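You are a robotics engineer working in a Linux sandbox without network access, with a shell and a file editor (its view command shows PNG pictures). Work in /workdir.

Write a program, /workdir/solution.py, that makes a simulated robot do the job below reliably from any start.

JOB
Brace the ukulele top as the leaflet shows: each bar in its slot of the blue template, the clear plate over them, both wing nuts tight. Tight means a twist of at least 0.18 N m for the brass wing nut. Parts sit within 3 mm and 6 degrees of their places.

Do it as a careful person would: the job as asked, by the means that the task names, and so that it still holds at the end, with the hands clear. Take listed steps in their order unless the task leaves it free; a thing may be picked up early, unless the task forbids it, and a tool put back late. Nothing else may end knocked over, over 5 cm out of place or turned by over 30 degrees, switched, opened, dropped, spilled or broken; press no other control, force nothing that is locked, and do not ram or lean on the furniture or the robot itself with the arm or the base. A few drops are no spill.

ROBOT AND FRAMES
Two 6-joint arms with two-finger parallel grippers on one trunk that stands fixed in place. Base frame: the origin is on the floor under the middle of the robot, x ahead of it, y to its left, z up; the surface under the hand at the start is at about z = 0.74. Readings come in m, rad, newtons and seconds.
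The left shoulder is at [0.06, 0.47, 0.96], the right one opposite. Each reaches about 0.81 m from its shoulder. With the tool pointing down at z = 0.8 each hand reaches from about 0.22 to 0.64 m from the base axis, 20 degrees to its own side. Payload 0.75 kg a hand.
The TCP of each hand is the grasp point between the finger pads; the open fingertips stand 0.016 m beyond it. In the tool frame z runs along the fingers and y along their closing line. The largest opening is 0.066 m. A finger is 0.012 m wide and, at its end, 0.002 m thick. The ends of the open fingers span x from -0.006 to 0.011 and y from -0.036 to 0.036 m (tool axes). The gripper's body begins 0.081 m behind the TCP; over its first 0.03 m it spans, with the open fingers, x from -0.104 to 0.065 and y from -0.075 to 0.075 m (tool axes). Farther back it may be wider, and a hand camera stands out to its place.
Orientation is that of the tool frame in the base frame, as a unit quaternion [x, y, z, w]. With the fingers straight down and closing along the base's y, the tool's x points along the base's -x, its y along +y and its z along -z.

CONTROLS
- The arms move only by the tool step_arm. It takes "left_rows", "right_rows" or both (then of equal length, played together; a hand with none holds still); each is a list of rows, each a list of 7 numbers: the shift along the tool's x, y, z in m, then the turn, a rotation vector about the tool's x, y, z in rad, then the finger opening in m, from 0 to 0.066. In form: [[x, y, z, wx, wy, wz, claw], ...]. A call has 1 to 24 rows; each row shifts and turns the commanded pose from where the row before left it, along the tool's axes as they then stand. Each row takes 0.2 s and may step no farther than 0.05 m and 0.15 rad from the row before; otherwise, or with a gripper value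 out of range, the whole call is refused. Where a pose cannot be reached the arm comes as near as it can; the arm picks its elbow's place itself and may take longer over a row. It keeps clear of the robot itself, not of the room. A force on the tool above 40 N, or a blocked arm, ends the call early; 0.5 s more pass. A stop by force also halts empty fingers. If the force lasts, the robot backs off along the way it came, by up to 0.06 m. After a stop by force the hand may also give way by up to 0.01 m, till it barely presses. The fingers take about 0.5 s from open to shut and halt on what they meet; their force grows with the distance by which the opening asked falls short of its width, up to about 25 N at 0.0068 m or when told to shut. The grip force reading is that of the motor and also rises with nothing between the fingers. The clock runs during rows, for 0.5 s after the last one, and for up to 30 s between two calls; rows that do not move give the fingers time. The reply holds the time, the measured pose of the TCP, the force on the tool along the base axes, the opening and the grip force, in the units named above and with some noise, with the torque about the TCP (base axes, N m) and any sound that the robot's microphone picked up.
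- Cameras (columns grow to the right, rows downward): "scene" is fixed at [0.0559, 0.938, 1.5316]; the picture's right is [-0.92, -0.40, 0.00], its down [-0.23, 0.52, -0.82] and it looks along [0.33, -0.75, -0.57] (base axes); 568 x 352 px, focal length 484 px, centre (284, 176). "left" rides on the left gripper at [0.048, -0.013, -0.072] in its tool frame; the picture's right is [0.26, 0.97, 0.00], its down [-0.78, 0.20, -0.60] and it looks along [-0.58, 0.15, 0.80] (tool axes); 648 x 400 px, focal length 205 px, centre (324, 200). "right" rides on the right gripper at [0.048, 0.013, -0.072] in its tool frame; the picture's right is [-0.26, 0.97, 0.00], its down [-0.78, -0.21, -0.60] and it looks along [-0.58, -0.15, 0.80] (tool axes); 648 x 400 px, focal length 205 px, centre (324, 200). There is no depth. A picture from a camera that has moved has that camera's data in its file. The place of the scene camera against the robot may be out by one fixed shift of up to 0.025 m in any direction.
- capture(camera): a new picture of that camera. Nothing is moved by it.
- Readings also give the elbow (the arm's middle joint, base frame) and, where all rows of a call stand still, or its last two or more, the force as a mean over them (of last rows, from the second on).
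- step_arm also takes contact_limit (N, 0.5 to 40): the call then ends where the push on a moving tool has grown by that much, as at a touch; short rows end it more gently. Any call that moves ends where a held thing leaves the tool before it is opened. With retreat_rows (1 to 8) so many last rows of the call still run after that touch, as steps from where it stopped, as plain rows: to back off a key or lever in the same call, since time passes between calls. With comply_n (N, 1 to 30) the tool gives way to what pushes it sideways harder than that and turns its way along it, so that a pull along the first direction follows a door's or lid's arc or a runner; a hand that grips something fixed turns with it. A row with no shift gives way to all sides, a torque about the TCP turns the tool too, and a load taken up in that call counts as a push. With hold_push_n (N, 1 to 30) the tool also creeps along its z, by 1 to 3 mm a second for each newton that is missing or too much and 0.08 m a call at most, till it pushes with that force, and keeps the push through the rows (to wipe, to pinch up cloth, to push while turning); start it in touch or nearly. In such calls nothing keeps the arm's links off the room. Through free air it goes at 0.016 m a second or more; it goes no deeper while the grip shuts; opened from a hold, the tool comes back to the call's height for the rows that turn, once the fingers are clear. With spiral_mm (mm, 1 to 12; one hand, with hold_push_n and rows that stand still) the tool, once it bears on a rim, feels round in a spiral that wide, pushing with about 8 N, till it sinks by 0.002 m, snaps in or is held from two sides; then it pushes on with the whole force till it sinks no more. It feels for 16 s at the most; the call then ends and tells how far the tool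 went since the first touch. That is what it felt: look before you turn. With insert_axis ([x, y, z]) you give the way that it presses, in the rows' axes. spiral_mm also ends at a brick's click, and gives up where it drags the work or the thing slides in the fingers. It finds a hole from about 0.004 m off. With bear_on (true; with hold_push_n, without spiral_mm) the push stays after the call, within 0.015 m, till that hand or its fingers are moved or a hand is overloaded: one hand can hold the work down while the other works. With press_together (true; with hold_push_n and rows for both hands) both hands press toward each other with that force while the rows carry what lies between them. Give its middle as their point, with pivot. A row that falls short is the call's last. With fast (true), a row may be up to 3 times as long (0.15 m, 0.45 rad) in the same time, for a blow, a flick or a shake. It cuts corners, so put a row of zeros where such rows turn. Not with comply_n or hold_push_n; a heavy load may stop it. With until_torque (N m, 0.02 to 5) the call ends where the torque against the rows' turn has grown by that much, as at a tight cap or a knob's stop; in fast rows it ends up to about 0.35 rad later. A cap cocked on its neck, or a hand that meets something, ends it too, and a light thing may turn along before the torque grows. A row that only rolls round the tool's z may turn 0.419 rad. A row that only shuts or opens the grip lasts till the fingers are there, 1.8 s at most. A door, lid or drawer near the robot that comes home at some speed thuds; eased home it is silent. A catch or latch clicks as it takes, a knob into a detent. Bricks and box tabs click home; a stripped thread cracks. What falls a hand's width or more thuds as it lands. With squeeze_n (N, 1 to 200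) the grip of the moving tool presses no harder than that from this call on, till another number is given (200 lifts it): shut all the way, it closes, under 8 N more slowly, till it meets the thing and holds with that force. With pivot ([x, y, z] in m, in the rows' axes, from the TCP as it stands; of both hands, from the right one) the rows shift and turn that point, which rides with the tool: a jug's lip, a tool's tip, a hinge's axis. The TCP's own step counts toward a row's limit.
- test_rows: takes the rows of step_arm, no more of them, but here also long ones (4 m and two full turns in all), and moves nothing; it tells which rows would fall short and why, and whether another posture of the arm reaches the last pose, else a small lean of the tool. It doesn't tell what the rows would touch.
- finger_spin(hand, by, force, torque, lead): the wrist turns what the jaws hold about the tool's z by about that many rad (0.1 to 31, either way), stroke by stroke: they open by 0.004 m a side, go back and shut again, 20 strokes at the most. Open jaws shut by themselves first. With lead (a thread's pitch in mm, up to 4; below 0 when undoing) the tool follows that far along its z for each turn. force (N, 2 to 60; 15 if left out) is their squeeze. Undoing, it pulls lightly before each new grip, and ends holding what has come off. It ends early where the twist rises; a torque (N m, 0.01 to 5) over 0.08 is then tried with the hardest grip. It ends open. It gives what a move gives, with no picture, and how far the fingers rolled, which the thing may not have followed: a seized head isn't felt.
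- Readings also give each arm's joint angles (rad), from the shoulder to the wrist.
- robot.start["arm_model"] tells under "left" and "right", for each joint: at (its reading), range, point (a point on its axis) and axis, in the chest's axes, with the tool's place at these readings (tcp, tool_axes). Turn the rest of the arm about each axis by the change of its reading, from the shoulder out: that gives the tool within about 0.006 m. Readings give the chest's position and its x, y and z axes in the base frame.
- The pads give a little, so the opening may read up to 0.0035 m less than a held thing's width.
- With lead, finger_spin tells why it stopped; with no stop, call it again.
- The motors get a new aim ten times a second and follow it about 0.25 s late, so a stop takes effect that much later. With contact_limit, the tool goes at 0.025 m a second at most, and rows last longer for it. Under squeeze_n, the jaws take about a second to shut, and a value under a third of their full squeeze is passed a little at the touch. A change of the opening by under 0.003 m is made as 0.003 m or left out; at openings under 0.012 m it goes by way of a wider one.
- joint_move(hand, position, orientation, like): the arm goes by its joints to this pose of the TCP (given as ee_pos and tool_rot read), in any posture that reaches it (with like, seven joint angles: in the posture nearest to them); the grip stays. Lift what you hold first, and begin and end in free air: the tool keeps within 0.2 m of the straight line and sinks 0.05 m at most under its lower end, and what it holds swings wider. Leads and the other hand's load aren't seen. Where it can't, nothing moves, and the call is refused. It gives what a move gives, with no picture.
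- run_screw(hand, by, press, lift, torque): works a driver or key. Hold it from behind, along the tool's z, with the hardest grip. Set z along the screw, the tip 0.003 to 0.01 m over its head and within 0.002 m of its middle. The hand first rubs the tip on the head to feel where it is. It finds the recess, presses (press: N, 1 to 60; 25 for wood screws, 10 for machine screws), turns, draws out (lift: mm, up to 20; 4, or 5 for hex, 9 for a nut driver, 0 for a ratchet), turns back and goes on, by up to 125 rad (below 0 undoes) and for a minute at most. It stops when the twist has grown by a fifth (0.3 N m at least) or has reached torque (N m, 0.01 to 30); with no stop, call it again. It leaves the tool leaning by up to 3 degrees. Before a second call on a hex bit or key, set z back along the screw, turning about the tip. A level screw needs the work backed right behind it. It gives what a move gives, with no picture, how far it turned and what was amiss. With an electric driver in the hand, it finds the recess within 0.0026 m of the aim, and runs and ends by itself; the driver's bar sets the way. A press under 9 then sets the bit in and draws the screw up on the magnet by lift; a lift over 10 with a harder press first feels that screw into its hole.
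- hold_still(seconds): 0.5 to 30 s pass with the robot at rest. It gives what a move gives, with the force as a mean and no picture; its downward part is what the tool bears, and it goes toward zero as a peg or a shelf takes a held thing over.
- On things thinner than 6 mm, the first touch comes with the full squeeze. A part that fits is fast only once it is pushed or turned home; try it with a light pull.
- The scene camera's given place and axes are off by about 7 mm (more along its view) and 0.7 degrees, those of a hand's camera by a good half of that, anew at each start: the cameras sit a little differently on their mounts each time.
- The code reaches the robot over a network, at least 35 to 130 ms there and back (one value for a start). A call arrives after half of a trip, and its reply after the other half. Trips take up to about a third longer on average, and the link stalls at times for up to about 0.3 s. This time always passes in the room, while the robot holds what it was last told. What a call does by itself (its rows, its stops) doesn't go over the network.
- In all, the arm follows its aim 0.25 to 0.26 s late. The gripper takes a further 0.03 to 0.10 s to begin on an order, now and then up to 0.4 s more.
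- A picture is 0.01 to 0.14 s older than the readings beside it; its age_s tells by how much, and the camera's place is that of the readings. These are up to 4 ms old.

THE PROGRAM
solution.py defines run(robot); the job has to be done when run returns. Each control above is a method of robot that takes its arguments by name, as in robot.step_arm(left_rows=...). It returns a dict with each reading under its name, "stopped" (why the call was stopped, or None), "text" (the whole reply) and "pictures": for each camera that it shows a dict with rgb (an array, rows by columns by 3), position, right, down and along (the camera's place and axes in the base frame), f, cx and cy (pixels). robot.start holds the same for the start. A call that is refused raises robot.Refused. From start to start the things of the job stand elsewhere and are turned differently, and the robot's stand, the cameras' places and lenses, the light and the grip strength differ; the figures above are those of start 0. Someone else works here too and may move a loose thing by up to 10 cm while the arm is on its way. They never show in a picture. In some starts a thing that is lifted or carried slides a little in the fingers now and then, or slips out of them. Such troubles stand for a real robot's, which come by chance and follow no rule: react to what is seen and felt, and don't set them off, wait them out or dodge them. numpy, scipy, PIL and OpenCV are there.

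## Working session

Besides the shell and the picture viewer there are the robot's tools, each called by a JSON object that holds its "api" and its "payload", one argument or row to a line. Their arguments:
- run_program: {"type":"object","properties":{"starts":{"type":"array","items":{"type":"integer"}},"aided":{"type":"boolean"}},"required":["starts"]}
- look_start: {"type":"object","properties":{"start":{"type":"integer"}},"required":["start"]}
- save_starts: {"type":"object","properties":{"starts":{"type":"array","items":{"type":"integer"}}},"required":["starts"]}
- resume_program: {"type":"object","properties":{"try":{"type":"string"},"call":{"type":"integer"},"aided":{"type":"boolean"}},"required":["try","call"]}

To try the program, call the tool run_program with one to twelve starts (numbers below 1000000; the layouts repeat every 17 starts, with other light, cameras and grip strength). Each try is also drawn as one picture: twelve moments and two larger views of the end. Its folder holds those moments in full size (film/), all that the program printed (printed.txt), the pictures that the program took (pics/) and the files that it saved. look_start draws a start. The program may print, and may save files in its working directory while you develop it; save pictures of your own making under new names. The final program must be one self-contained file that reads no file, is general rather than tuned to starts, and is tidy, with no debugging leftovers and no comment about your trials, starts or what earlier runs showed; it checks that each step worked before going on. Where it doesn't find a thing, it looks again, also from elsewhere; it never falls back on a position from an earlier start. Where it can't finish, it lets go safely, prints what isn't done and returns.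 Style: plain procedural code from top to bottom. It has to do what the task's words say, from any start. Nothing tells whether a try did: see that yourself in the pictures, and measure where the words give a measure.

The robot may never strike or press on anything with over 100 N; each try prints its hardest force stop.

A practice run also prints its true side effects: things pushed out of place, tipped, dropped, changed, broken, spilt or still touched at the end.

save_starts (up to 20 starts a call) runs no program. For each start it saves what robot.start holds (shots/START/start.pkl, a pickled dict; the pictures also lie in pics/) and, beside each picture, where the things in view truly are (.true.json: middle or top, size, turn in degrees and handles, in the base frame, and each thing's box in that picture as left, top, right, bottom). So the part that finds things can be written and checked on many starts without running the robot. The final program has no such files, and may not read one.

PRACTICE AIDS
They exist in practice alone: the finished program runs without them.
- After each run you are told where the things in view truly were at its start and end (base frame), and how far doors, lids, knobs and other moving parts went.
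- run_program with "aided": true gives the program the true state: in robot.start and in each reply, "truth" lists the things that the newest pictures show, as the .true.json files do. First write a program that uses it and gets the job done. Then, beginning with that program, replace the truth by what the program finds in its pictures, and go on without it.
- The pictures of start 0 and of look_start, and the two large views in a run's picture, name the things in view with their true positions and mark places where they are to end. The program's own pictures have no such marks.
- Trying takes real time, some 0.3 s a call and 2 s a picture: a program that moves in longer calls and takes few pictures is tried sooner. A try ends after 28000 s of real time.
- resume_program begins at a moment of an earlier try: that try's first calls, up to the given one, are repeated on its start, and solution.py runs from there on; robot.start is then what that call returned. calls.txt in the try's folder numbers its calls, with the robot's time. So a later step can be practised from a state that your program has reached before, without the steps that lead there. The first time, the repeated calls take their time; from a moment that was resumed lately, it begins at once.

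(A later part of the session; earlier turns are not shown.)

```bash
cd /workdir && free -m; cat /sys/fs/cgroup/memory.max /sys/fs/cgroup/memory.peak /sys/fs/cgroup/memory.events 2>/dev/null; df -h /workdir | tail -1; du -sh runs; grep -v -E "calib|candidate|stops so far" runs/017_start48/log.txt | cut -c1-170 | sed -n '110,260p' | grep -v " down "
```

```text
               total        used        free      shared  buff/cache   available
Mem:            3984         270        3801          13          73        3714
Swap:              0           0           0
/dev/vda        252G  4.5G   77G   6% /
2.8G	runs
[297 623s]   tipped 1.0 (0,1,71 y-90 T2)
[304 636s] plate laid 0.726 [1.49 0.33 1.41] (-1.0,-0.6,60.8 y90.4 p-0.3 r0.5) (0,0,55 y-90 T0)
[304 636s] MARK plate laid
[304 636s] STEP right nut
[309 650s] study wing nut (-76.9,-236.4,17.1 y159.4 p-0.1 r0.5) 0.779 (-77,-235,15 y-21 T0)
[309 650s] plan wing nut 1.412 right (1.4,0.0,11.2 y180.0 p-7.0 r180.0) 31.0 6.0
[312 658s] refine wing nut (-77.3,-236.0,15.7 y158.8 p-0.3 r0.6) 0.793 [-0.42  0.35  0.19] (-77,-235,15 y-21 T0)
[316 665s] gap wing nut 13.9 [ 0.58 -0.63  0.75] [-1.3 -2.9  3.1]
[319 668s] grip wing nut 0.806 [-0.22 -0.03 -0.88 17.49 -8.    7.58] (-77.2,-235.6,56.9 y158.4 p0.0 r-0.4) (-77,-235,56 y-20 T1)
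[319 668s] held wing nut 0.047
[321 673s] grip wing nut 0.8 [-0.09  0.17  0.43 10.73 -0.71 -8.06] (-0.4,-147.3,90.8 y45.8 p0.0 r-0.5) (0,-147,90 y-134 T0)
[321 673s] aim (-0.7,-2.5,0.5 y0.1 p-0.4 r-0.2) (0,0,37 y-90 T0)
[321 673s] MARK aimed
[339 698s] nut seen 0.837 (-0.0,-146.7,65.4 y45.4 p-0.0 r-0.4) (0,-146,65 y-134 T0)
[339 698s] MARK nut started
[341 701s] refine wing nut (-0.3,-146.6,65.6 y44.0 p-0.1 r-0.2) 0.713 [-0.15  0.27  0.15] (0,-146,65 y-134 T0)
[346 710s]   stroke 0 True 13.9 [ 0.87 -0.43 -0.02] [-0.28  0.03  0.06]
[352 723s]   stroke 1 True 13.9 [ 0.59 -0.17  0.73] [ 0.18 -0.09  0.  ]
[358 736s]   stroke 2 True 13.9 [1.02 0.08 0.11] [-0.06 -0.13  0.06]
[364 749s]   stroke 3 True 13.9 [0.64 0.7  1.12] [-0.01  0.04  0.01]
[368 759s]   stroke 4 True 13.9 [ 1.05 -0.24 -1.86] [-0.2   0.05  0.08]
[374 772s]   stroke 5 True 13.7 [ 0.12 -0.93 -2.76] [0.06 0.09 0.02]
[379 783s]   stroke 6 True 13.7 [-0.83 -0.28 -0.46] [ 0.07  0.04 -0.01]
[385 797s]   stroke 7 True 13.7 [-0.52 -0.31 -1.39] [ 0.04 -0.21  0.1 ]
[389 806s]   stroke 8 True 13.7 [-0.58 -0.12 -1.72] [-0.01  0.07  0.02]
[394 817s]   stroke 9 True 13.0 [ 0.06 -0.22 -1.41] [-0.05 -0.18  0.12]
[400 830s]   stroke 10 True 13.0 [ 0.39 -0.49 -1.26] [ 0.22 -0.02  0.01]
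[404 839s]   stroke 11 True 12.8 [-0.91  0.29 -1.98] [-0.07 -0.19  0.07]
[410 852s]   stroke 12 True 13.0 [ 0.16  0.16 -0.31] [ 0.24 -0.07  0.  ]
[416 865s]   stroke 13 True 12.8 [-0.11  0.06 -1.37] [0.05 0.09 0.03]
[422 877s]   stroke 14 True 13.0 [-0.43 -0.36 -2.88] [ 0.04 -0.3   0.05]
[427 889s]   stroke 15 True 13.0 [-0.44  0.05 -1.21] [-0.15  0.21  0.01]
[432 900s]   stroke 16 True 12.8 [-1.04  0.58  0.29] [-0.29  0.04  0.08]
[439 912s] SETBACK right nut the fingers missed the wing nut's hub
[443 920s] nut seen 0.727 (-1.1,-145.7,57.1 y148.0 p-1.2 r0.4) (-1,-145,57 y148 T0)
[443 920s] MARK nut started
[445 925s] refine wing nut (-1.0,-145.6,57.3 y148.0 p-0.6 r-0.4) 0.703 [0.09 0.37 0.19] (-1,-145,57 y148 T0)
[450 937s]   stroke 0 True 13.9 [ 0.88 -0.42 -1.99] [ 0.09 -0.28  0.1 ]
[456 951s]   stroke 1 True 13.7 [-0.13  0.1  -0.89] [ 0.26 -0.1   0.03]
[462 961s] SETBACK right nut the fingers missed the wing nut's hub
[466 970s] nut seen 0.742 (-1.1,-145.2,56.3 y159.1 p-0.4 r-0.3) (0,-145,56 y159 T0)
[466 970s] MARK nut started
[468 975s] refine wing nut (-0.6,-144.8,56.4 y158.4 p-0.5 r0.4) 0.694 [0.26 0.56 0.06] (0,-145,56 y159 T0)
[475 990s] STOPPED step_arm stopped in row 17 (right hand): the torque grew by the amount asked; the commanded pose is now the measured one
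[475 990s] TEXT step_arm stopped in row 17 (right hand): the torque grew by the amount asked; the commanded pose is now the measured one
[475 990s]   stroke 0 False 13.0 [ 0.59 -0.69 -1.25] [-0.11  0.    0.04]
[475 990s] MARK nut bears
[476 992s]   twist 0.3 1.155 13.2
[477 992s]   twist 0.35 1.175 13.4
[478 993s]   twist 0.27 1.192 13.4
[479 994s]   twist 0.39 1.215 13.7
[480 994s]   twist 0.37 1.229 13.7
[481 995s]   twist 0.45 1.25 13.9
[487 1006s] nut seen 0.772 (-1.4,-144.7,55.7 y9.2 p-0.3 r0.2) (-1,-144,55 y9 T0)
[487 1006s] MARK nut tight
[487 1006s] STEP left nut
[491 1013s] study wing nut (201.9,-256.0,9.0 y4.6 p-18.7 r89.4) 0.728 (201,-255,7 y-174 T90)
[491 1013s] plan wing nut 11.886 right (-10.3,16.2,-3.8 y-133.3 p-0.3 r-90.5) 25.15 5.5
[493 1017s] refine wing nut (202.1,-256.3,8.0 y5.3 p-18.4 r89.6) 0.848 [ 0.22 -0.32 -0.94] (201,-255,7 y-174 T90)
[499 1026s] gap wing nut 8.4 [-1.97 -1.38 -1.27] [-0.4  0.1  3.2]
[503 1030s] grip wing nut 0.982 [ -0.59  -0.08   0.4  -33.03 -11.89  11.51] (202.2,-255.1,48.9 y6.6 p-17.7 r92.6) (200,-254,48 y-173 T93)
[503 1030s] held wing nut inf
[503 1030s] spot wing nut 6.145 (-84.7,-218.5,18.2 y5.1 p-23.9 r24.9)
[505 1036s] grip wing nut 0.931 [  0.03  -0.22  -0.15 -16.75  -0.87  -4.91] (-81.9,-215.3,45.5 y6.0 p-23.9 r26.2) (-84,-213,46 y-175 T34)
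[514 1054s] study wing nut (-90.4,-210.7,16.7 y-3.3 p0.3 r-1.1) 0.742 (-91,-210,15 y177 T0)
[514 1054s] plan wing nut 10.366 right (0.0,0.0,10.5 y0.0 p0.0 r180.0) 31.0 6.0
[516 1060s] refine wing nut (-90.9,-210.4,15.6 y-4.1 p0.3 r-0.5) 0.756 [-0.48  0.26  0.09] (-91,-210,15 y177 T0)
[521 1069s] gap wing nut 13.9 [-0.11 -0.21 -0.34] [0.5 0.6 4.5]
[524 1072s] grip wing nut 0.804 [  0.3   -0.    -0.98 -29.47  -0.84 -17.56] (-90.2,-209.7,56.5 y-3.2 p0.2 r-2.3) (-90,-209,56 y177 T2)
[524 1072s] held wing nut inf
[524 1072s] spot wing nut 0.157 (-84.1,-98.5,35.5 y-90.3 p0.0 r0.0)
[526 1078s]   slid? 0.615 [ -0.11  -0.18  -3.19   7.39 458.14  -6.08]
[526 1078s] grip wing nut 0.639 [-0.39 -0.12  0.7   9.53  0.36 -2.97] (-82.6,-98.4,59.5 y-89.9 p0.2 r0.8) (-82,-98,60 y90 T0)
[536 1093s] study wing nut (-85.3,-97.7,34.9 y-90.4 p-1.5 r-0.9) 0.761 (-85,-97,36 y89 T0)
[536 1093s] plan wing nut 1.551 left (-0.6,0.0,11.6 y180.0 p-14.0 r180.0) 31.0 6.0
[539 1104s] refine wing nut (-84.8,-98.4,35.4 y-89.3 p0.4 r-0.3) 0.715 [ 0.51 -0.69 -0.09] (-85,-97,36 y89 T0)
[543 1111s] gap wing nut 13.9 [-0.31 -0.33  1.16] [-1.3  4.1  4.8]
[547 1115s] grip wing nut 0.955 [-0.11  0.33  0.37 29.88  3.02 24.66] (-83.1,-99.4,78.0 y-91.1 p0.4 r-1.3) (-83,-98,80 y89 T2)
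[547 1115s] held wing nut inf
[547 1115s] spot wing nut 0.068 (37.8,260.8,15.5 y89.7 p0.0 r0.0)
[550 1127s] grip wing nut 0.845 [ 0.44 -0.21 -1.33 19.31 -9.43  2.52] (41.5,259.7,38.2 y89.1 p0.3 r-1.4) (42,259,38 y-90 T1)
[561 1148s] study wing nut (37.9,261.0,14.4 y90.2 p0.8 r-0.3) 0.852 (38,261,15 y-90 T0)
[561 1148s] plan wing nut 1.391 left (0.0,0.0,10.5 y0.0 p0.0 r180.0) 31.0 6.0
[563 1152s] refine wing nut (37.4,261.0,15.4 y91.6 p0.3 r0.3) 0.758 [-0.45 -0.03 -0.07] (38,261,15 y-90 T0)
[568 1159s] gap wing nut 13.9 [-0.18 -1.18  1.74] [0.  0.  0.1]
[572 1162s] grip wing nut 0.754 [  0.16   0.28   0.46 -16.31   6.45  14.55] (39.5,260.5,58.4 y90.9 p0.5 r-1.0) (40,260,59 y-90 T0)
[572 1162s] held wing nut 0.053
[574 1166s] grip wing nut 0.819 [ -0.13  -0.06  -0.07  26.42 -10.67   3.26] (0.4,148.3,91.8 y44.8 p-0.7 r1.3) (1,149,93 y-135 T1)
[574 1166s] aim (-0.2,1.0,-1.4 y-0.3 p-0.2 r0.1) (0,2,37 y-90 T0)
[574 1166s] MARK aimed
[588 1182s] grip wing nut 0.846 [0.02 0.   0.1  8.33 1.89 1.38] (-0.1,148.1,89.3 y44.5 p0.3 r0.9) (1,149,91 y-136 T0)
[588 1182s] aim (-0.1,1.0,-1.9 y-0.2 p-0.3 r0.1) (0,2,37 y-90 T0)
[588 1182s] MARK aimed
[601 1197s] grip wing nut 0.877 [-0.21 -0.02  0.17  0.34 -6.19  3.13] (2.5,146.2,91.4 y44.4 p-0.1 r-0.3) (3,147,93 y-136 T1)
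[601 1197s] aim (-0.2,1.2,-1.5 y-0.2 p-0.2 r0.2) (0,2,37 y-90 T0)
[601 1197s] MARK aimed
[610 1207s] grip wing nut 0.812 [ 0.15 -0.07 -0.12  3.33  2.27 -1.59] (-0.2,148.7,90.0 y45.1 p0.0 r0.6) (1,149,91 y-135 T0)
[610 1207s] aim (-0.5,1.7,-1.7 y-0.2 p-0.3 r0.2) (0,2,37 y-90 T0)
[610 1207s] MARK aimed
[616 1215s] SETBACK left nut the wing nut does not go over the stud
[619 1218s] held wing nut 0.06
[619 1218s] spot wing nut 0.062 (37.3,221.6,15.5 y-135.2 p0.0 r0.0)
[622 1226s] grip wing nut 0.82 [ 0.11  0.12 -0.37 -0.73 -3.99 -4.25] (36.2,220.0,39.5 y-135.3 p0.0 r-0.5) (37,219,40 y44 T2)
[631 1244s] study wing nut (36.1,222.0,14.5 y-135.9 p-0.7 r-0.9) 0.81 (36,222,15 y44 T0)
[631 1244s] plan wing nut 1.737 left (1.4,0.0,11.2 y180.0 p-7.0 r180.0) 31.0 6.0
[633 1250s] refine wing nut (35.8,222.1,16.0 y-135.1 p-0.2 r0.6) 0.785 [-0.34  0.11  0.49] (36,222,15 y44 T0)
[638 1257s] gap wing nut 13.9 [ 0.19 -0.13  1.55] [ 1.3 -1.   0.4]
```

```bash
cd /workdir && for s in 41 36; do echo == $s; grep -E "stroke|twist|nut seen|plate laid|STEP (right|left|plate)|SETBACK (right|left|plate)" runs/017_start$s/log.txt | cut -c1-130 | awk '/stroke/{n++; if($0!~/False/) next} {print}' | head -50; done
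```

```text
== 41
[608 1360s] STEP plate
[648 1427s] plate laid 0.631 [1.5  2.32 7.09] (0.1,2.0,65.6 y89.5 p-0.9 r1.8) (1,1,58 y-90 T4)
[648 1427s] SETBACK plate the plate does not lie flat on the bars
[749 1559s] SETBACK plate the plate does not go over the stud
[805 1631s] plate laid 0.634 [1.72 2.57 7.26] (-0.5,1.9,65.7 y89.3 p-1.0 r2.4) (1,1,58 y-90 T4)
[805 1631s] SETBACK plate the plate does not lie flat on the bars
[918 1788s] SETBACK plate the plate does not go over the stud
[930 1812s] STEP right nut
[968 1876s] nut seen 0.828 (-2.1,-143.6,66.2 y136.6 p0.1 r-1.5) (-3,-143,65 y135 T0)
[1044 2052s]   stroke 12 False 13.0 [ 0.17 -0.74  0.7 ] [ 0.05 -0.14 -0.11]
[1045 2053s]   twist 0.31 -1.318 13.0
[1046 2054s]   twist 0.29 -1.299 13.0
[1047 2054s]   twist 0.28 -1.276 13.0
[1048 2055s]   twist 0.32 -1.257 13.0
[1049 2056s]   twist 0.28 -1.236 13.0
[1050 2057s]   twist 0.28 -1.22 13.0
[1051 2058s]   twist 0.37 -1.206 13.0
[1052 2058s]   twist 0.44 -1.189 13.0
[1053 2059s]   twist 0.48 -1.178 13.2
[1059 2071s] nut seen 0.741 (-3.8,-143.2,61.0 y136.3 p-1.2 r-2.0) (-4,-143,59 y135 T0)
[1059 2071s] STEP left nut
[1118 2175s] nut seen 0.802 (-1.1,149.1,65.4 y-0.3 p-0.9 r0.2) (-1,149,64 y180 T0)
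[1195 2331s]   stroke 12 False 13.0 [-0.83  0.92  2.77] [ 0.02  0.07 -0.19]
[1196 2333s]   twist 0.08 -0.461 13.0
[1197 2334s]   twist 0.14 -0.391 12.7
[1198 2336s]   twist 0.28 -0.321 13.0
[1199 2336s]   twist 0.35 -0.307 13.0
[1200 2337s]   twist 0.44 -0.288 13.0
[1201 2338s]   twist 0.42 -0.276 13.0
[1202 2339s]   twist 0.46 -0.264 13.2
[1208 2348s] nut seen 0.737 (4.4,148.1,58.4 y-0.6 p0.1 r0.7) (4,148,58 y179 T0)
== 36
[1072 2784s] STEP plate
[1127 2895s] plate laid 0.704 [0.54 1.31 0.99] (1.9,-1.8,59.0 y89.9 p-0.1 r1.2) (3,-1,55 y-90 T0)
[1127 2895s] MARK plate laid
[1127 2895s] STEP right nut
[1190 3039s] nut seen 0.798 (1.7,-146.3,66.2 y1.4 p-0.1 r-0.1) (1,-146,65 y1 T0)
[1285 3267s]   stroke 16 False 13.1 [-1.32 -0.01 -1.86] [ 0.04 -0.15  0.02]
[1286 3269s]   twist 0.41 -1.211 13.1
[1287 3270s]   twist 0.45 -1.197 13.1
[1293 3284s] nut seen 0.813 (-3.7,-145.6,59.3 y140.9 p-2.1 r-0.6) (-3,-146,57 y141 T0)
[1293 3284s] STEP left nut
[1353 3414s] nut seen 0.871 (3.5,145.0,68.0 y88.2 p1.6 r-0.8) (4,145,68 y-92 T2)
[1398 3529s]   stroke 7 False 13.1 [-0.56  0.21  0.79] [-0.12 -0.17 -0.01]
[1399 3530s]   twist 0.42 -1.775 13.1
[1400 3532s]   twist 0.38 -1.759 13.1
[1401 3533s]   twist 0.4 -1.742 13.1
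[1402 3534s]   twist 0.45 -1.724 13.1
[1408 3548s] nut seen 0.852 (3.4,146.0,65.2 y96.1 p0.3 r-0.8) (4,146,65 y96 T0)
[1408 3548s] SETBACK left nut the wing nut has not come down on the plate
[1412 3559s] nut seen 0.832 (3.7,146.4,65.6 y96.3 p1.1 r-1.1) (4,146,65 y96 T0)
[1424 3583s]   stroke 1 False 13.1 [ 0.81  0.66 -1.67] [-0.09 -0.25 -0.03]
[1425 3585s]   twist 0.21 -1.681 13.1
[1426 3587s]   twist 0.31 -1.609 13.3
[1427 3588s]   twist 0.32 -1.59 13.6
[1428 3589s]   twist 0.3 -1.569 13.6
[1429 3590s]   twist 0.34 -1.553 13.6
[1430 3592s]   twist 0.31 -1.525 13.8
[1431 3593s]   twist 0.36 -1.515 13.8
[1432 3594s]   twist 0.45 -1.497 13.8
[1438 3608s] nut seen 0.871 (3.1,146.0,65.3 y91.5 p-0.3 r-1.2) (4,147,65 y91 T0)
[1438 3608s] SETBACK left nut the wing nut has not come down on the plate
[1442 3619s] nut seen 0.871 (3.2,146.2,65.0 y91.4 p0.2 r-0.7) (4,147,65 y91 T0)
[1451 3642s]   stroke 0 False 13.1 [ 1.32  2.82 -1.52] [-0.11 -0.24 -0.06]
[1452 3644s]   twist 0.28 -1.623 13.1
[1453 3645s]   twist 0.28 -1.607 13.1
[1454 3646s]   twist 0.26 -1.588 13.1
[1455 3648s]   twist 0.38 -1.571 13.1
[1456 3649s]   twist 0.25 -1.541 13.3
[1457 3650s]   twist 0.34 -1.532 13.3
[1458 3651s]   twist 0.27 -1.503 13.3
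[1459 3652s]   twist 0.38 -1.489 13.6
[1460 3654s]   twist 0.32 -1.466 13.6
[1461 3655s]   twist 0.37 -1.454 13.6
[1462 3656s]   twist 0.4 -1.442 13.6
[1463 3657s]   twist 0.43 -1.422 13.6
[1464 3658s]   twist 0.37 -1.395 13.8
[1465 3659s]   twist 0.48 -1.379 13.8
[1471 3673s] nut seen 0.871 (3.3,146.8,65.0 y83.7 p0.2 r-1.2) (3,147,64 y84 T0)
[1471 3673s] SETBACK left nut the wing nut has not come down on the plate
[1475 3684s] nut seen 0.892 (3.3,146.6,65.5 y83.9 p-0.0 r-0.9) (3,147,64 y84 T0)
[1482 3702s]   stroke 0 False 13.1 [ 0.99  2.92 -2.23] [-0.09 -0.23 -0.06]
```

View /workdir/runs/017_start48/film.png

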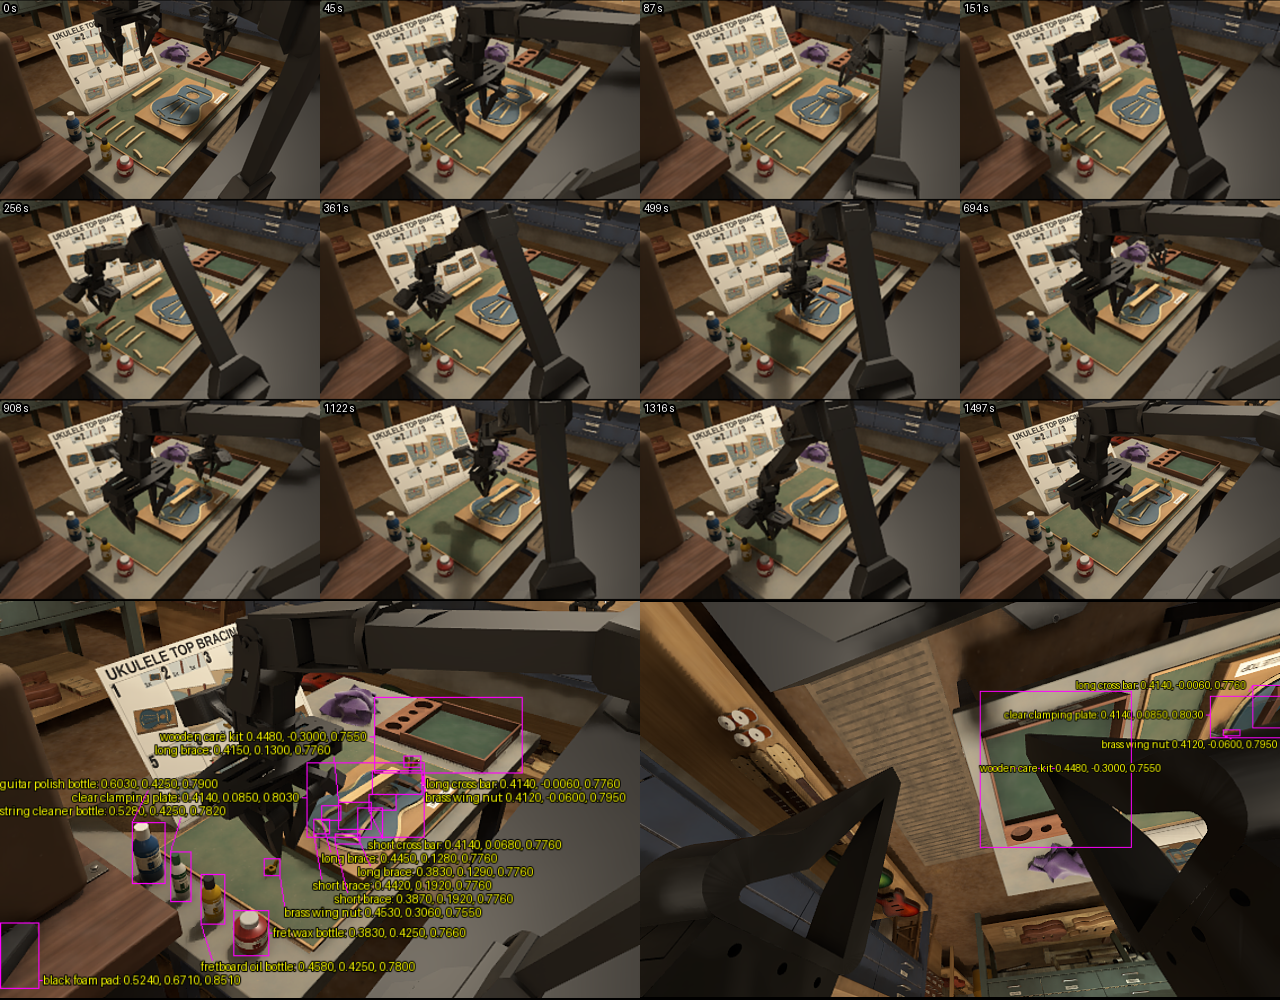

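```bash
cd /workdir && ls && wc -l src/*.py && cat build.sh && cat src/00_head.py src/10_arm.py
```

```text
__pycache__
build.sh
dev
pics
runs
shots
solution.py
src
start0
v
   91 src/00_head.py
  195 src/10_arm.py
   72 src/12_parts.py
  141 src/15_room.py
  254 src/20_sight.py
  141 src/25_shape.py
  192 src/27_find.py
  200 src/28_survey.py
  197 src/30_grasp.py
  195 src/40_move.py
  307 src/50_job.py
 1985 total
#!/bin/sh
# usage: [FROM=run:call] build.sh main.py  (dev build with hooks)
cd /workdir && cat src/[0-8]*.py "$@" dev/hook.py > solution.py
python3 - >> solution.py <<'P'
import os,pickle,base64,zlib
f=os.environ.get('FROM'); s=''
if f:
    r,n=f.split(':'); s=base64.b64encode(zlib.compress(pickle.load(open(f'/workdir/runs/{r}/rec.pkl','rb'))['marks'][int(n)])).decode()
print(f'STATE = "{s}"')
P
python3 -m py_compile solution.py && wc -l solution.py
"""Brace the ukulele top: seven bars into their slots, the clear plate, two wing nuts.

Lengths are in metres. "World" is the jig's own frame: origin on the table under the
jig's middle, y along the instrument toward its lower bout, z up.
"""
import cv2
import numpy as np
from scipy import ndimage
from scipy.interpolate import CubicSpline
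from scipy.optimize import least_squares
from scipy.spatial.transform import Rotation

MM = 0.001
DEG = np.pi / 180
UP = np.array([0.0, 0.0, 1.0])
DOWN = np.diag([-1.0, 1.0, -1.0])          # tool axes with the fingers straight down
HANDS = ("left", "right")
SIDE = {"left": 1, "right": -1}
OTHER = {"left": "right", "right": "left"}
WIDE = 0.066                               # largest finger opening

JOB = {}                                   # the robot and what is known of the work
ARM = {}                                   # state and calibration of each arm


class Setback(Exception):
    """A step did not work, and may be tried again."""


def turn(vector):
    return cv2.Rodrigues(np.asarray(vector, float))[0]


def turn_of(matrix):
    return Rotation.from_matrix(matrix).as_rotvec()


def about_x(angle):
    c, s = np.cos(angle), np.sin(angle)
    return np.array([[1, 0, 0], [0, c, -s], [0, s, c]])


def about_y(angle):
    c, s = np.cos(angle), np.sin(angle)
    return np.array([[c, 0, s], [0, 1, 0], [-s, 0, c]])


def about_z(angle):
    c, s = np.cos(angle), np.sin(angle)
    return np.array([[c, -s, 0], [s, c, 0], [0, 0, 1]])


def norm(vectors):
    return np.linalg.norm(vectors, axis=-1)


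def unit(vectors):
    return vectors / (norm(vectors)[..., None] + 1e-12)


def compose(a, b):
    """Pose b, given in frame a, expressed in a's parent. A pose is (position, axes)."""
    return a[0] + a[1] @ b[0], a[1] @ b[1]


def invert(pose):
    return -pose[1].T @ pose[0], pose[1].T


def carry(pose, points):
    return pose[0] + points @ pose[1].T


def shifted(pose, shift):
    return pose[0] + shift, pose[1]


def nudged(pose, step):
    """A pose shifted by step[:3] and turned about its own origin by step[3:]."""
    return pose[0] + step[:3], turn(step[3:]) @ pose[1]


def heading_of(pose):
    return np.arctan2(pose[1][1, 0], pose[1][0, 0])


def difference(a, b):
    """The step that nudges pose b onto pose a."""
    return np.r_[a[0] - b[0], turn_of(a[1] @ b[1].T)]


# ---------------------------------------------------------------- the arms

UPPER_ARM, FOREARM, WRIST_TO_TCP = 0.3059, 0.3000, 0.1997
ELBOW_CRANK = 0.1974
WRIST_AXES = np.array([[0.0, 0, 1], [0, 1, 0], [-1, 0, 0]])
# Joints: waist, upper arm's rise, elbow's bend, forearm roll, wrist pitch, wrist roll.
JOINT_LOW = np.array([-2.9, 0.19, 0.25, -2.0, 0.22, -2.95])
JOINT_HIGH = np.array([2.9, 2.2, 2.5, 2.0, 2.12, 2.95])
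DEAD_BAND = np.array([1.3, 11.0, 6.5, 2.5, 3.3, 3.0]) * 1e-3     # half widths, from friction
DROOP = np.array([0.0, 19.0, -5.0, 0.0, -1.0, 0.0]) * 1e-3
RUN_UP = 6e-3                               # least travel of a joint in a careful approach
SPARE = 0.03                                # how far past the limits a joint may be aimed

# Calibration: joint offsets, give under gravity, camera mount, pose of the jig.
OFFSET, GIVE, MOUNT, STAND = slice(0, 6), slice(6, 8), slice(8, 14), slice(14, 20)
PRIOR = np.r_[1e-4, [0.8 * DEG] * 2, [2.5 * DEG] * 3, 0.006, 0.006, [4 * MM] * 3, [0.3 * DEG] * 3,
              0.03, 0.03, 0.006, 0.4 * DEG, 0.4 * DEG, 5 * DEG]


def shoulder(hand):
    return np.array([0.06, 0.47 * SIDE[hand], 0.96])


def forward(hand, q):
    """Tool pose in the base frame for these joint angles."""
    upper = about_z(q[0]) @ about_y(-q[1])
    fore = upper @ about_y(q[2])
    axes = fore @ about_x(q[3]) @ about_y(q[4]) @ about_x(q[5]) @ WRIST_AXES
    return shoulder(hand) + upper[:, 0] * UPPER_ARM + fore[:, 0] * FOREARM + axes[:, 2] * WRIST_TO_TCP, axes


def inverse(hand, pose):
    """Joint angles for a tool pose in the base frame; a straight arm where it is too far."""
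    d = pose[0] - WRIST_TO_TCP * pose[1][:, 2] - shoulder(hand)
    waist = np.arctan2(d[1], d[0])
    bend = np.arccos(np.clip((d @ d - UPPER_ARM ** 2 - FOREARM ** 2) / (2 * UPPER_ARM * FOREARM), -1, 1))
    rise = np.arctan2(d[2], np.hypot(d[0], d[1])) + np.arctan2(FOREARM * np.sin(bend), UPPER_ARM + FOREARM * np.cos(bend))
    rest = (about_z(waist) @ about_y(bend - rise)).T @ pose[1]
    pitch = np.arccos(np.clip(rest[0, 2], -1, 1))
    roll = np.arctan2(rest[1, 2], -rest[2, 2])
    rest = (about_x(roll) @ about_y(pitch)).T @ rest
    return np.array([waist, rise, bend, roll, pitch, np.arctan2(rest[2, 1], rest[1, 1])])


def joint_errors(q, fit):
    """True joint angles less the ones that are read."""
    errors = fit[OFFSET].copy()
    errors[1] += fit[GIVE][0] * (np.cos(q[1]) - 0.8)
    errors[2] += fit[GIVE][1] * (np.cos(q[2] - q[1]) - 0.9)
    return errors


def jig_in_base(fit):
    return nudged(JOB["jig"], fit[STAND])


def tool_at(hand, q, fit=None):
    """True tool pose in the world for these joint readings."""
    fit = ARM[hand]["fit"] if fit is None else fit
    return compose(invert(jig_in_base(fit)), forward(hand, q + joint_errors(q, fit)))


def joints_for(hand, pose):
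    """The joint readings at which the tool truly has this pose in the world."""
    fit = ARM[hand]["fit"]
    q = inverse(hand, compose(jig_in_base(fit), pose))
    return q - joint_errors(q, fit)


def tool(hand):
    return tool_at(hand, ARM[hand]["q"])


def within_limits(q):
    return bool(np.all(q > JOINT_LOW) and np.all(q < JOINT_HIGH))


def reachable(hand, pose):
    return within_limits(joints_for(hand, pose))


def position_jacobian(hand, q):
    here = forward(hand, q)[0]
    return np.array([forward(hand, q + step)[0] - here for step in np.eye(6) * 1e-6]).T / 1e-6


def note(reply):
    """Take in a reply's readings; the finely read position sharpens the joint angles."""
    for hand in HANDS:
        a, mirror = reply[hand + "_joint angles"], -SIDE[hand]
        q = np.array([mirror * a[0], np.pi / 2 - ELBOW_CRANK - a[1], a[3] - ELBOW_CRANK, mirror * a[4], a[5], mirror * a[6]])
        jac = position_jacobian(hand, q)
        q += np.linalg.solve(jac.T @ jac + 0.04 * np.eye(6), jac.T @ (reply[hand + "_ee_pos"] - forward(hand, q)[0]))
        ARM[hand].update(q=q, gap=reply[hand + "_finger_gap"], force=np.array(reply[hand + "_ft_force"]),
                         torque=np.array(reply[hand + "_torque"]))
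    return reply


def take_over(hand):
    """Start from where the arm stands, after the robot has set the commanded pose itself."""
    arm = ARM[hand]
    arm.update(command=forward(hand, arm["q"]), goal=arm["q"].copy(), way=np.zeros(6))


def play(hand, aims, opening=None, rest=0, **options):
    """Command a series of joint angles, one row or more for each. False if the torque asked for ended it."""
    arm = ARM[hand]
    arm["opening"] = float(np.clip(arm["opening"] if opening is None else opening, 0, WIDE))
    rows = []
    for aim in list(aims) + list(aims[-1:]) * rest:
        (start, axes), end = arm["command"], forward(hand, np.clip(aim, JOINT_LOW - SPARE, JOINT_HIGH + SPARE))
        shift, spin = end[0] - start, turn_of(axes.T @ end[1])
        rolls = norm(spin[:2]) + norm(shift) < 1e-7
        count = int(max(norm(shift) / 0.049, norm(spin) / (0.41 if rolls else 0.149))) + 1
        for _ in range(count):
            row = np.r_[axes.T @ shift, spin] / count
            rows.append([*map(float, row * (abs(row) > 1e-8)), arm["opening"]])
            axes = axes @ turn(spin / count)
        arm["command"] = end
    for first in range(0, len(rows), 24):
        reply = note(JOB["robot"].step_arm(**{hand + "_rows": rows[first:first + 24]}, **options))
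        if reply["stopped"] or "out of reach" in reply["text"]:
            take_over(hand)
            if "until_torque" in options and "torque" in str(reply["stopped"]):
                return False
            raise Setback(f"the {hand} arm stopped: {reply['stopped'] or 'out of reach'}")
    return True


def follow(hand, path, opening=None, rest=0, **options):
    """Lead the joints along a path, aiming past it by the friction that holds each back."""
    arm = ARM[hand]
    aims = []
    for q in path:
        arm["way"] = np.where(abs(q - arm["goal"]) > 0.3e-3, np.sign(q - arm["goal"]), arm["way"])
        arm["goal"] = q
        aims.append(q + arm["way"] * DEAD_BAND + arm["trim"])
    return play(hand, aims, opening, rest, **options)


def line(hand, start, end, pace):
    """Joint path along the straight line between two poses, in steps of at most pace."""
    step = difference(end, start)
    count = int(max(norm(step[:3]) / pace, norm(step[3:]) / (4 * pace))) + 1
    return [joints_for(hand, nudged(start, step * (i + 1) / count)) for i in range(count)]


def aim_of(hand):
    return tool_at(hand, ARM[hand]["goal"])


def glide(hand, pose, pace=0.012, opening=None, rest=0):
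    return follow(hand, line(hand, aim_of(hand), pose, pace), opening, rest)


def set_fingers(hand, opening, rest=1, **options):
    arm = ARM[hand]
    return play(hand, [inverse(hand, arm["command"])], opening, rest, **options)


def approach(hand, pose, back):
    """Come to a pose from a little way back, so that friction holds each joint on a known side.
    The miss trims the aim of later moves; it is returned."""
    arm = ARM[hand]
    goal = joints_for(hand, pose)
    run_up = joints_for(hand, shifted(pose, back)) - goal
    start = np.where(abs(run_up) > RUN_UP, run_up, np.where(run_up > 1.5e-3, RUN_UP, -RUN_UP))
    run_up *= start * run_up > 0
    follow(hand, [goal + start] * 2 + [goal + 0.6 * run_up + 0.4 * (start - run_up)]
           + [goal + share * run_up for share in (0.33, 0.17, 0.07, 0)])
    short = goal - arm["q"]
    arm["trim"] = np.clip(arm["trim"] + short * np.minimum(0.4 + 50 * abs(short), 0.8), -0.04, 0.04)
    return difference(pose, tool(hand))


def settle(hand, pose, back=0.015 * UP, tolerance=1 * MM, tries=4):
    """Approach a pose in free air until the miss across the way in is within tolerance."""
    for _ in range(tries):
        miss = approach(hand, pose, back)
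        along = miss[:3] @ unit(back)
        if max(norm(miss[:3] - along * unit(back)), abs(along) / 2, 0.06 * norm(miss[3:])) < tolerance:
            return


def close_in(hand, pose, pace=3 * MM):
    """Glide to a pose, and make up some of what friction or a load leaves short."""
    arm = ARM[hand]
    glide(hand, pose, pace)
    aim = inverse(hand, arm["command"])
    for share in (0.7, 0.5):
        if norm(pose[0] - tool(hand)[0]) > 1.5 * MM:
            aim = aim + share * (arm["goal"] - arm["q"])
            play(hand, [aim], rest=1)
```

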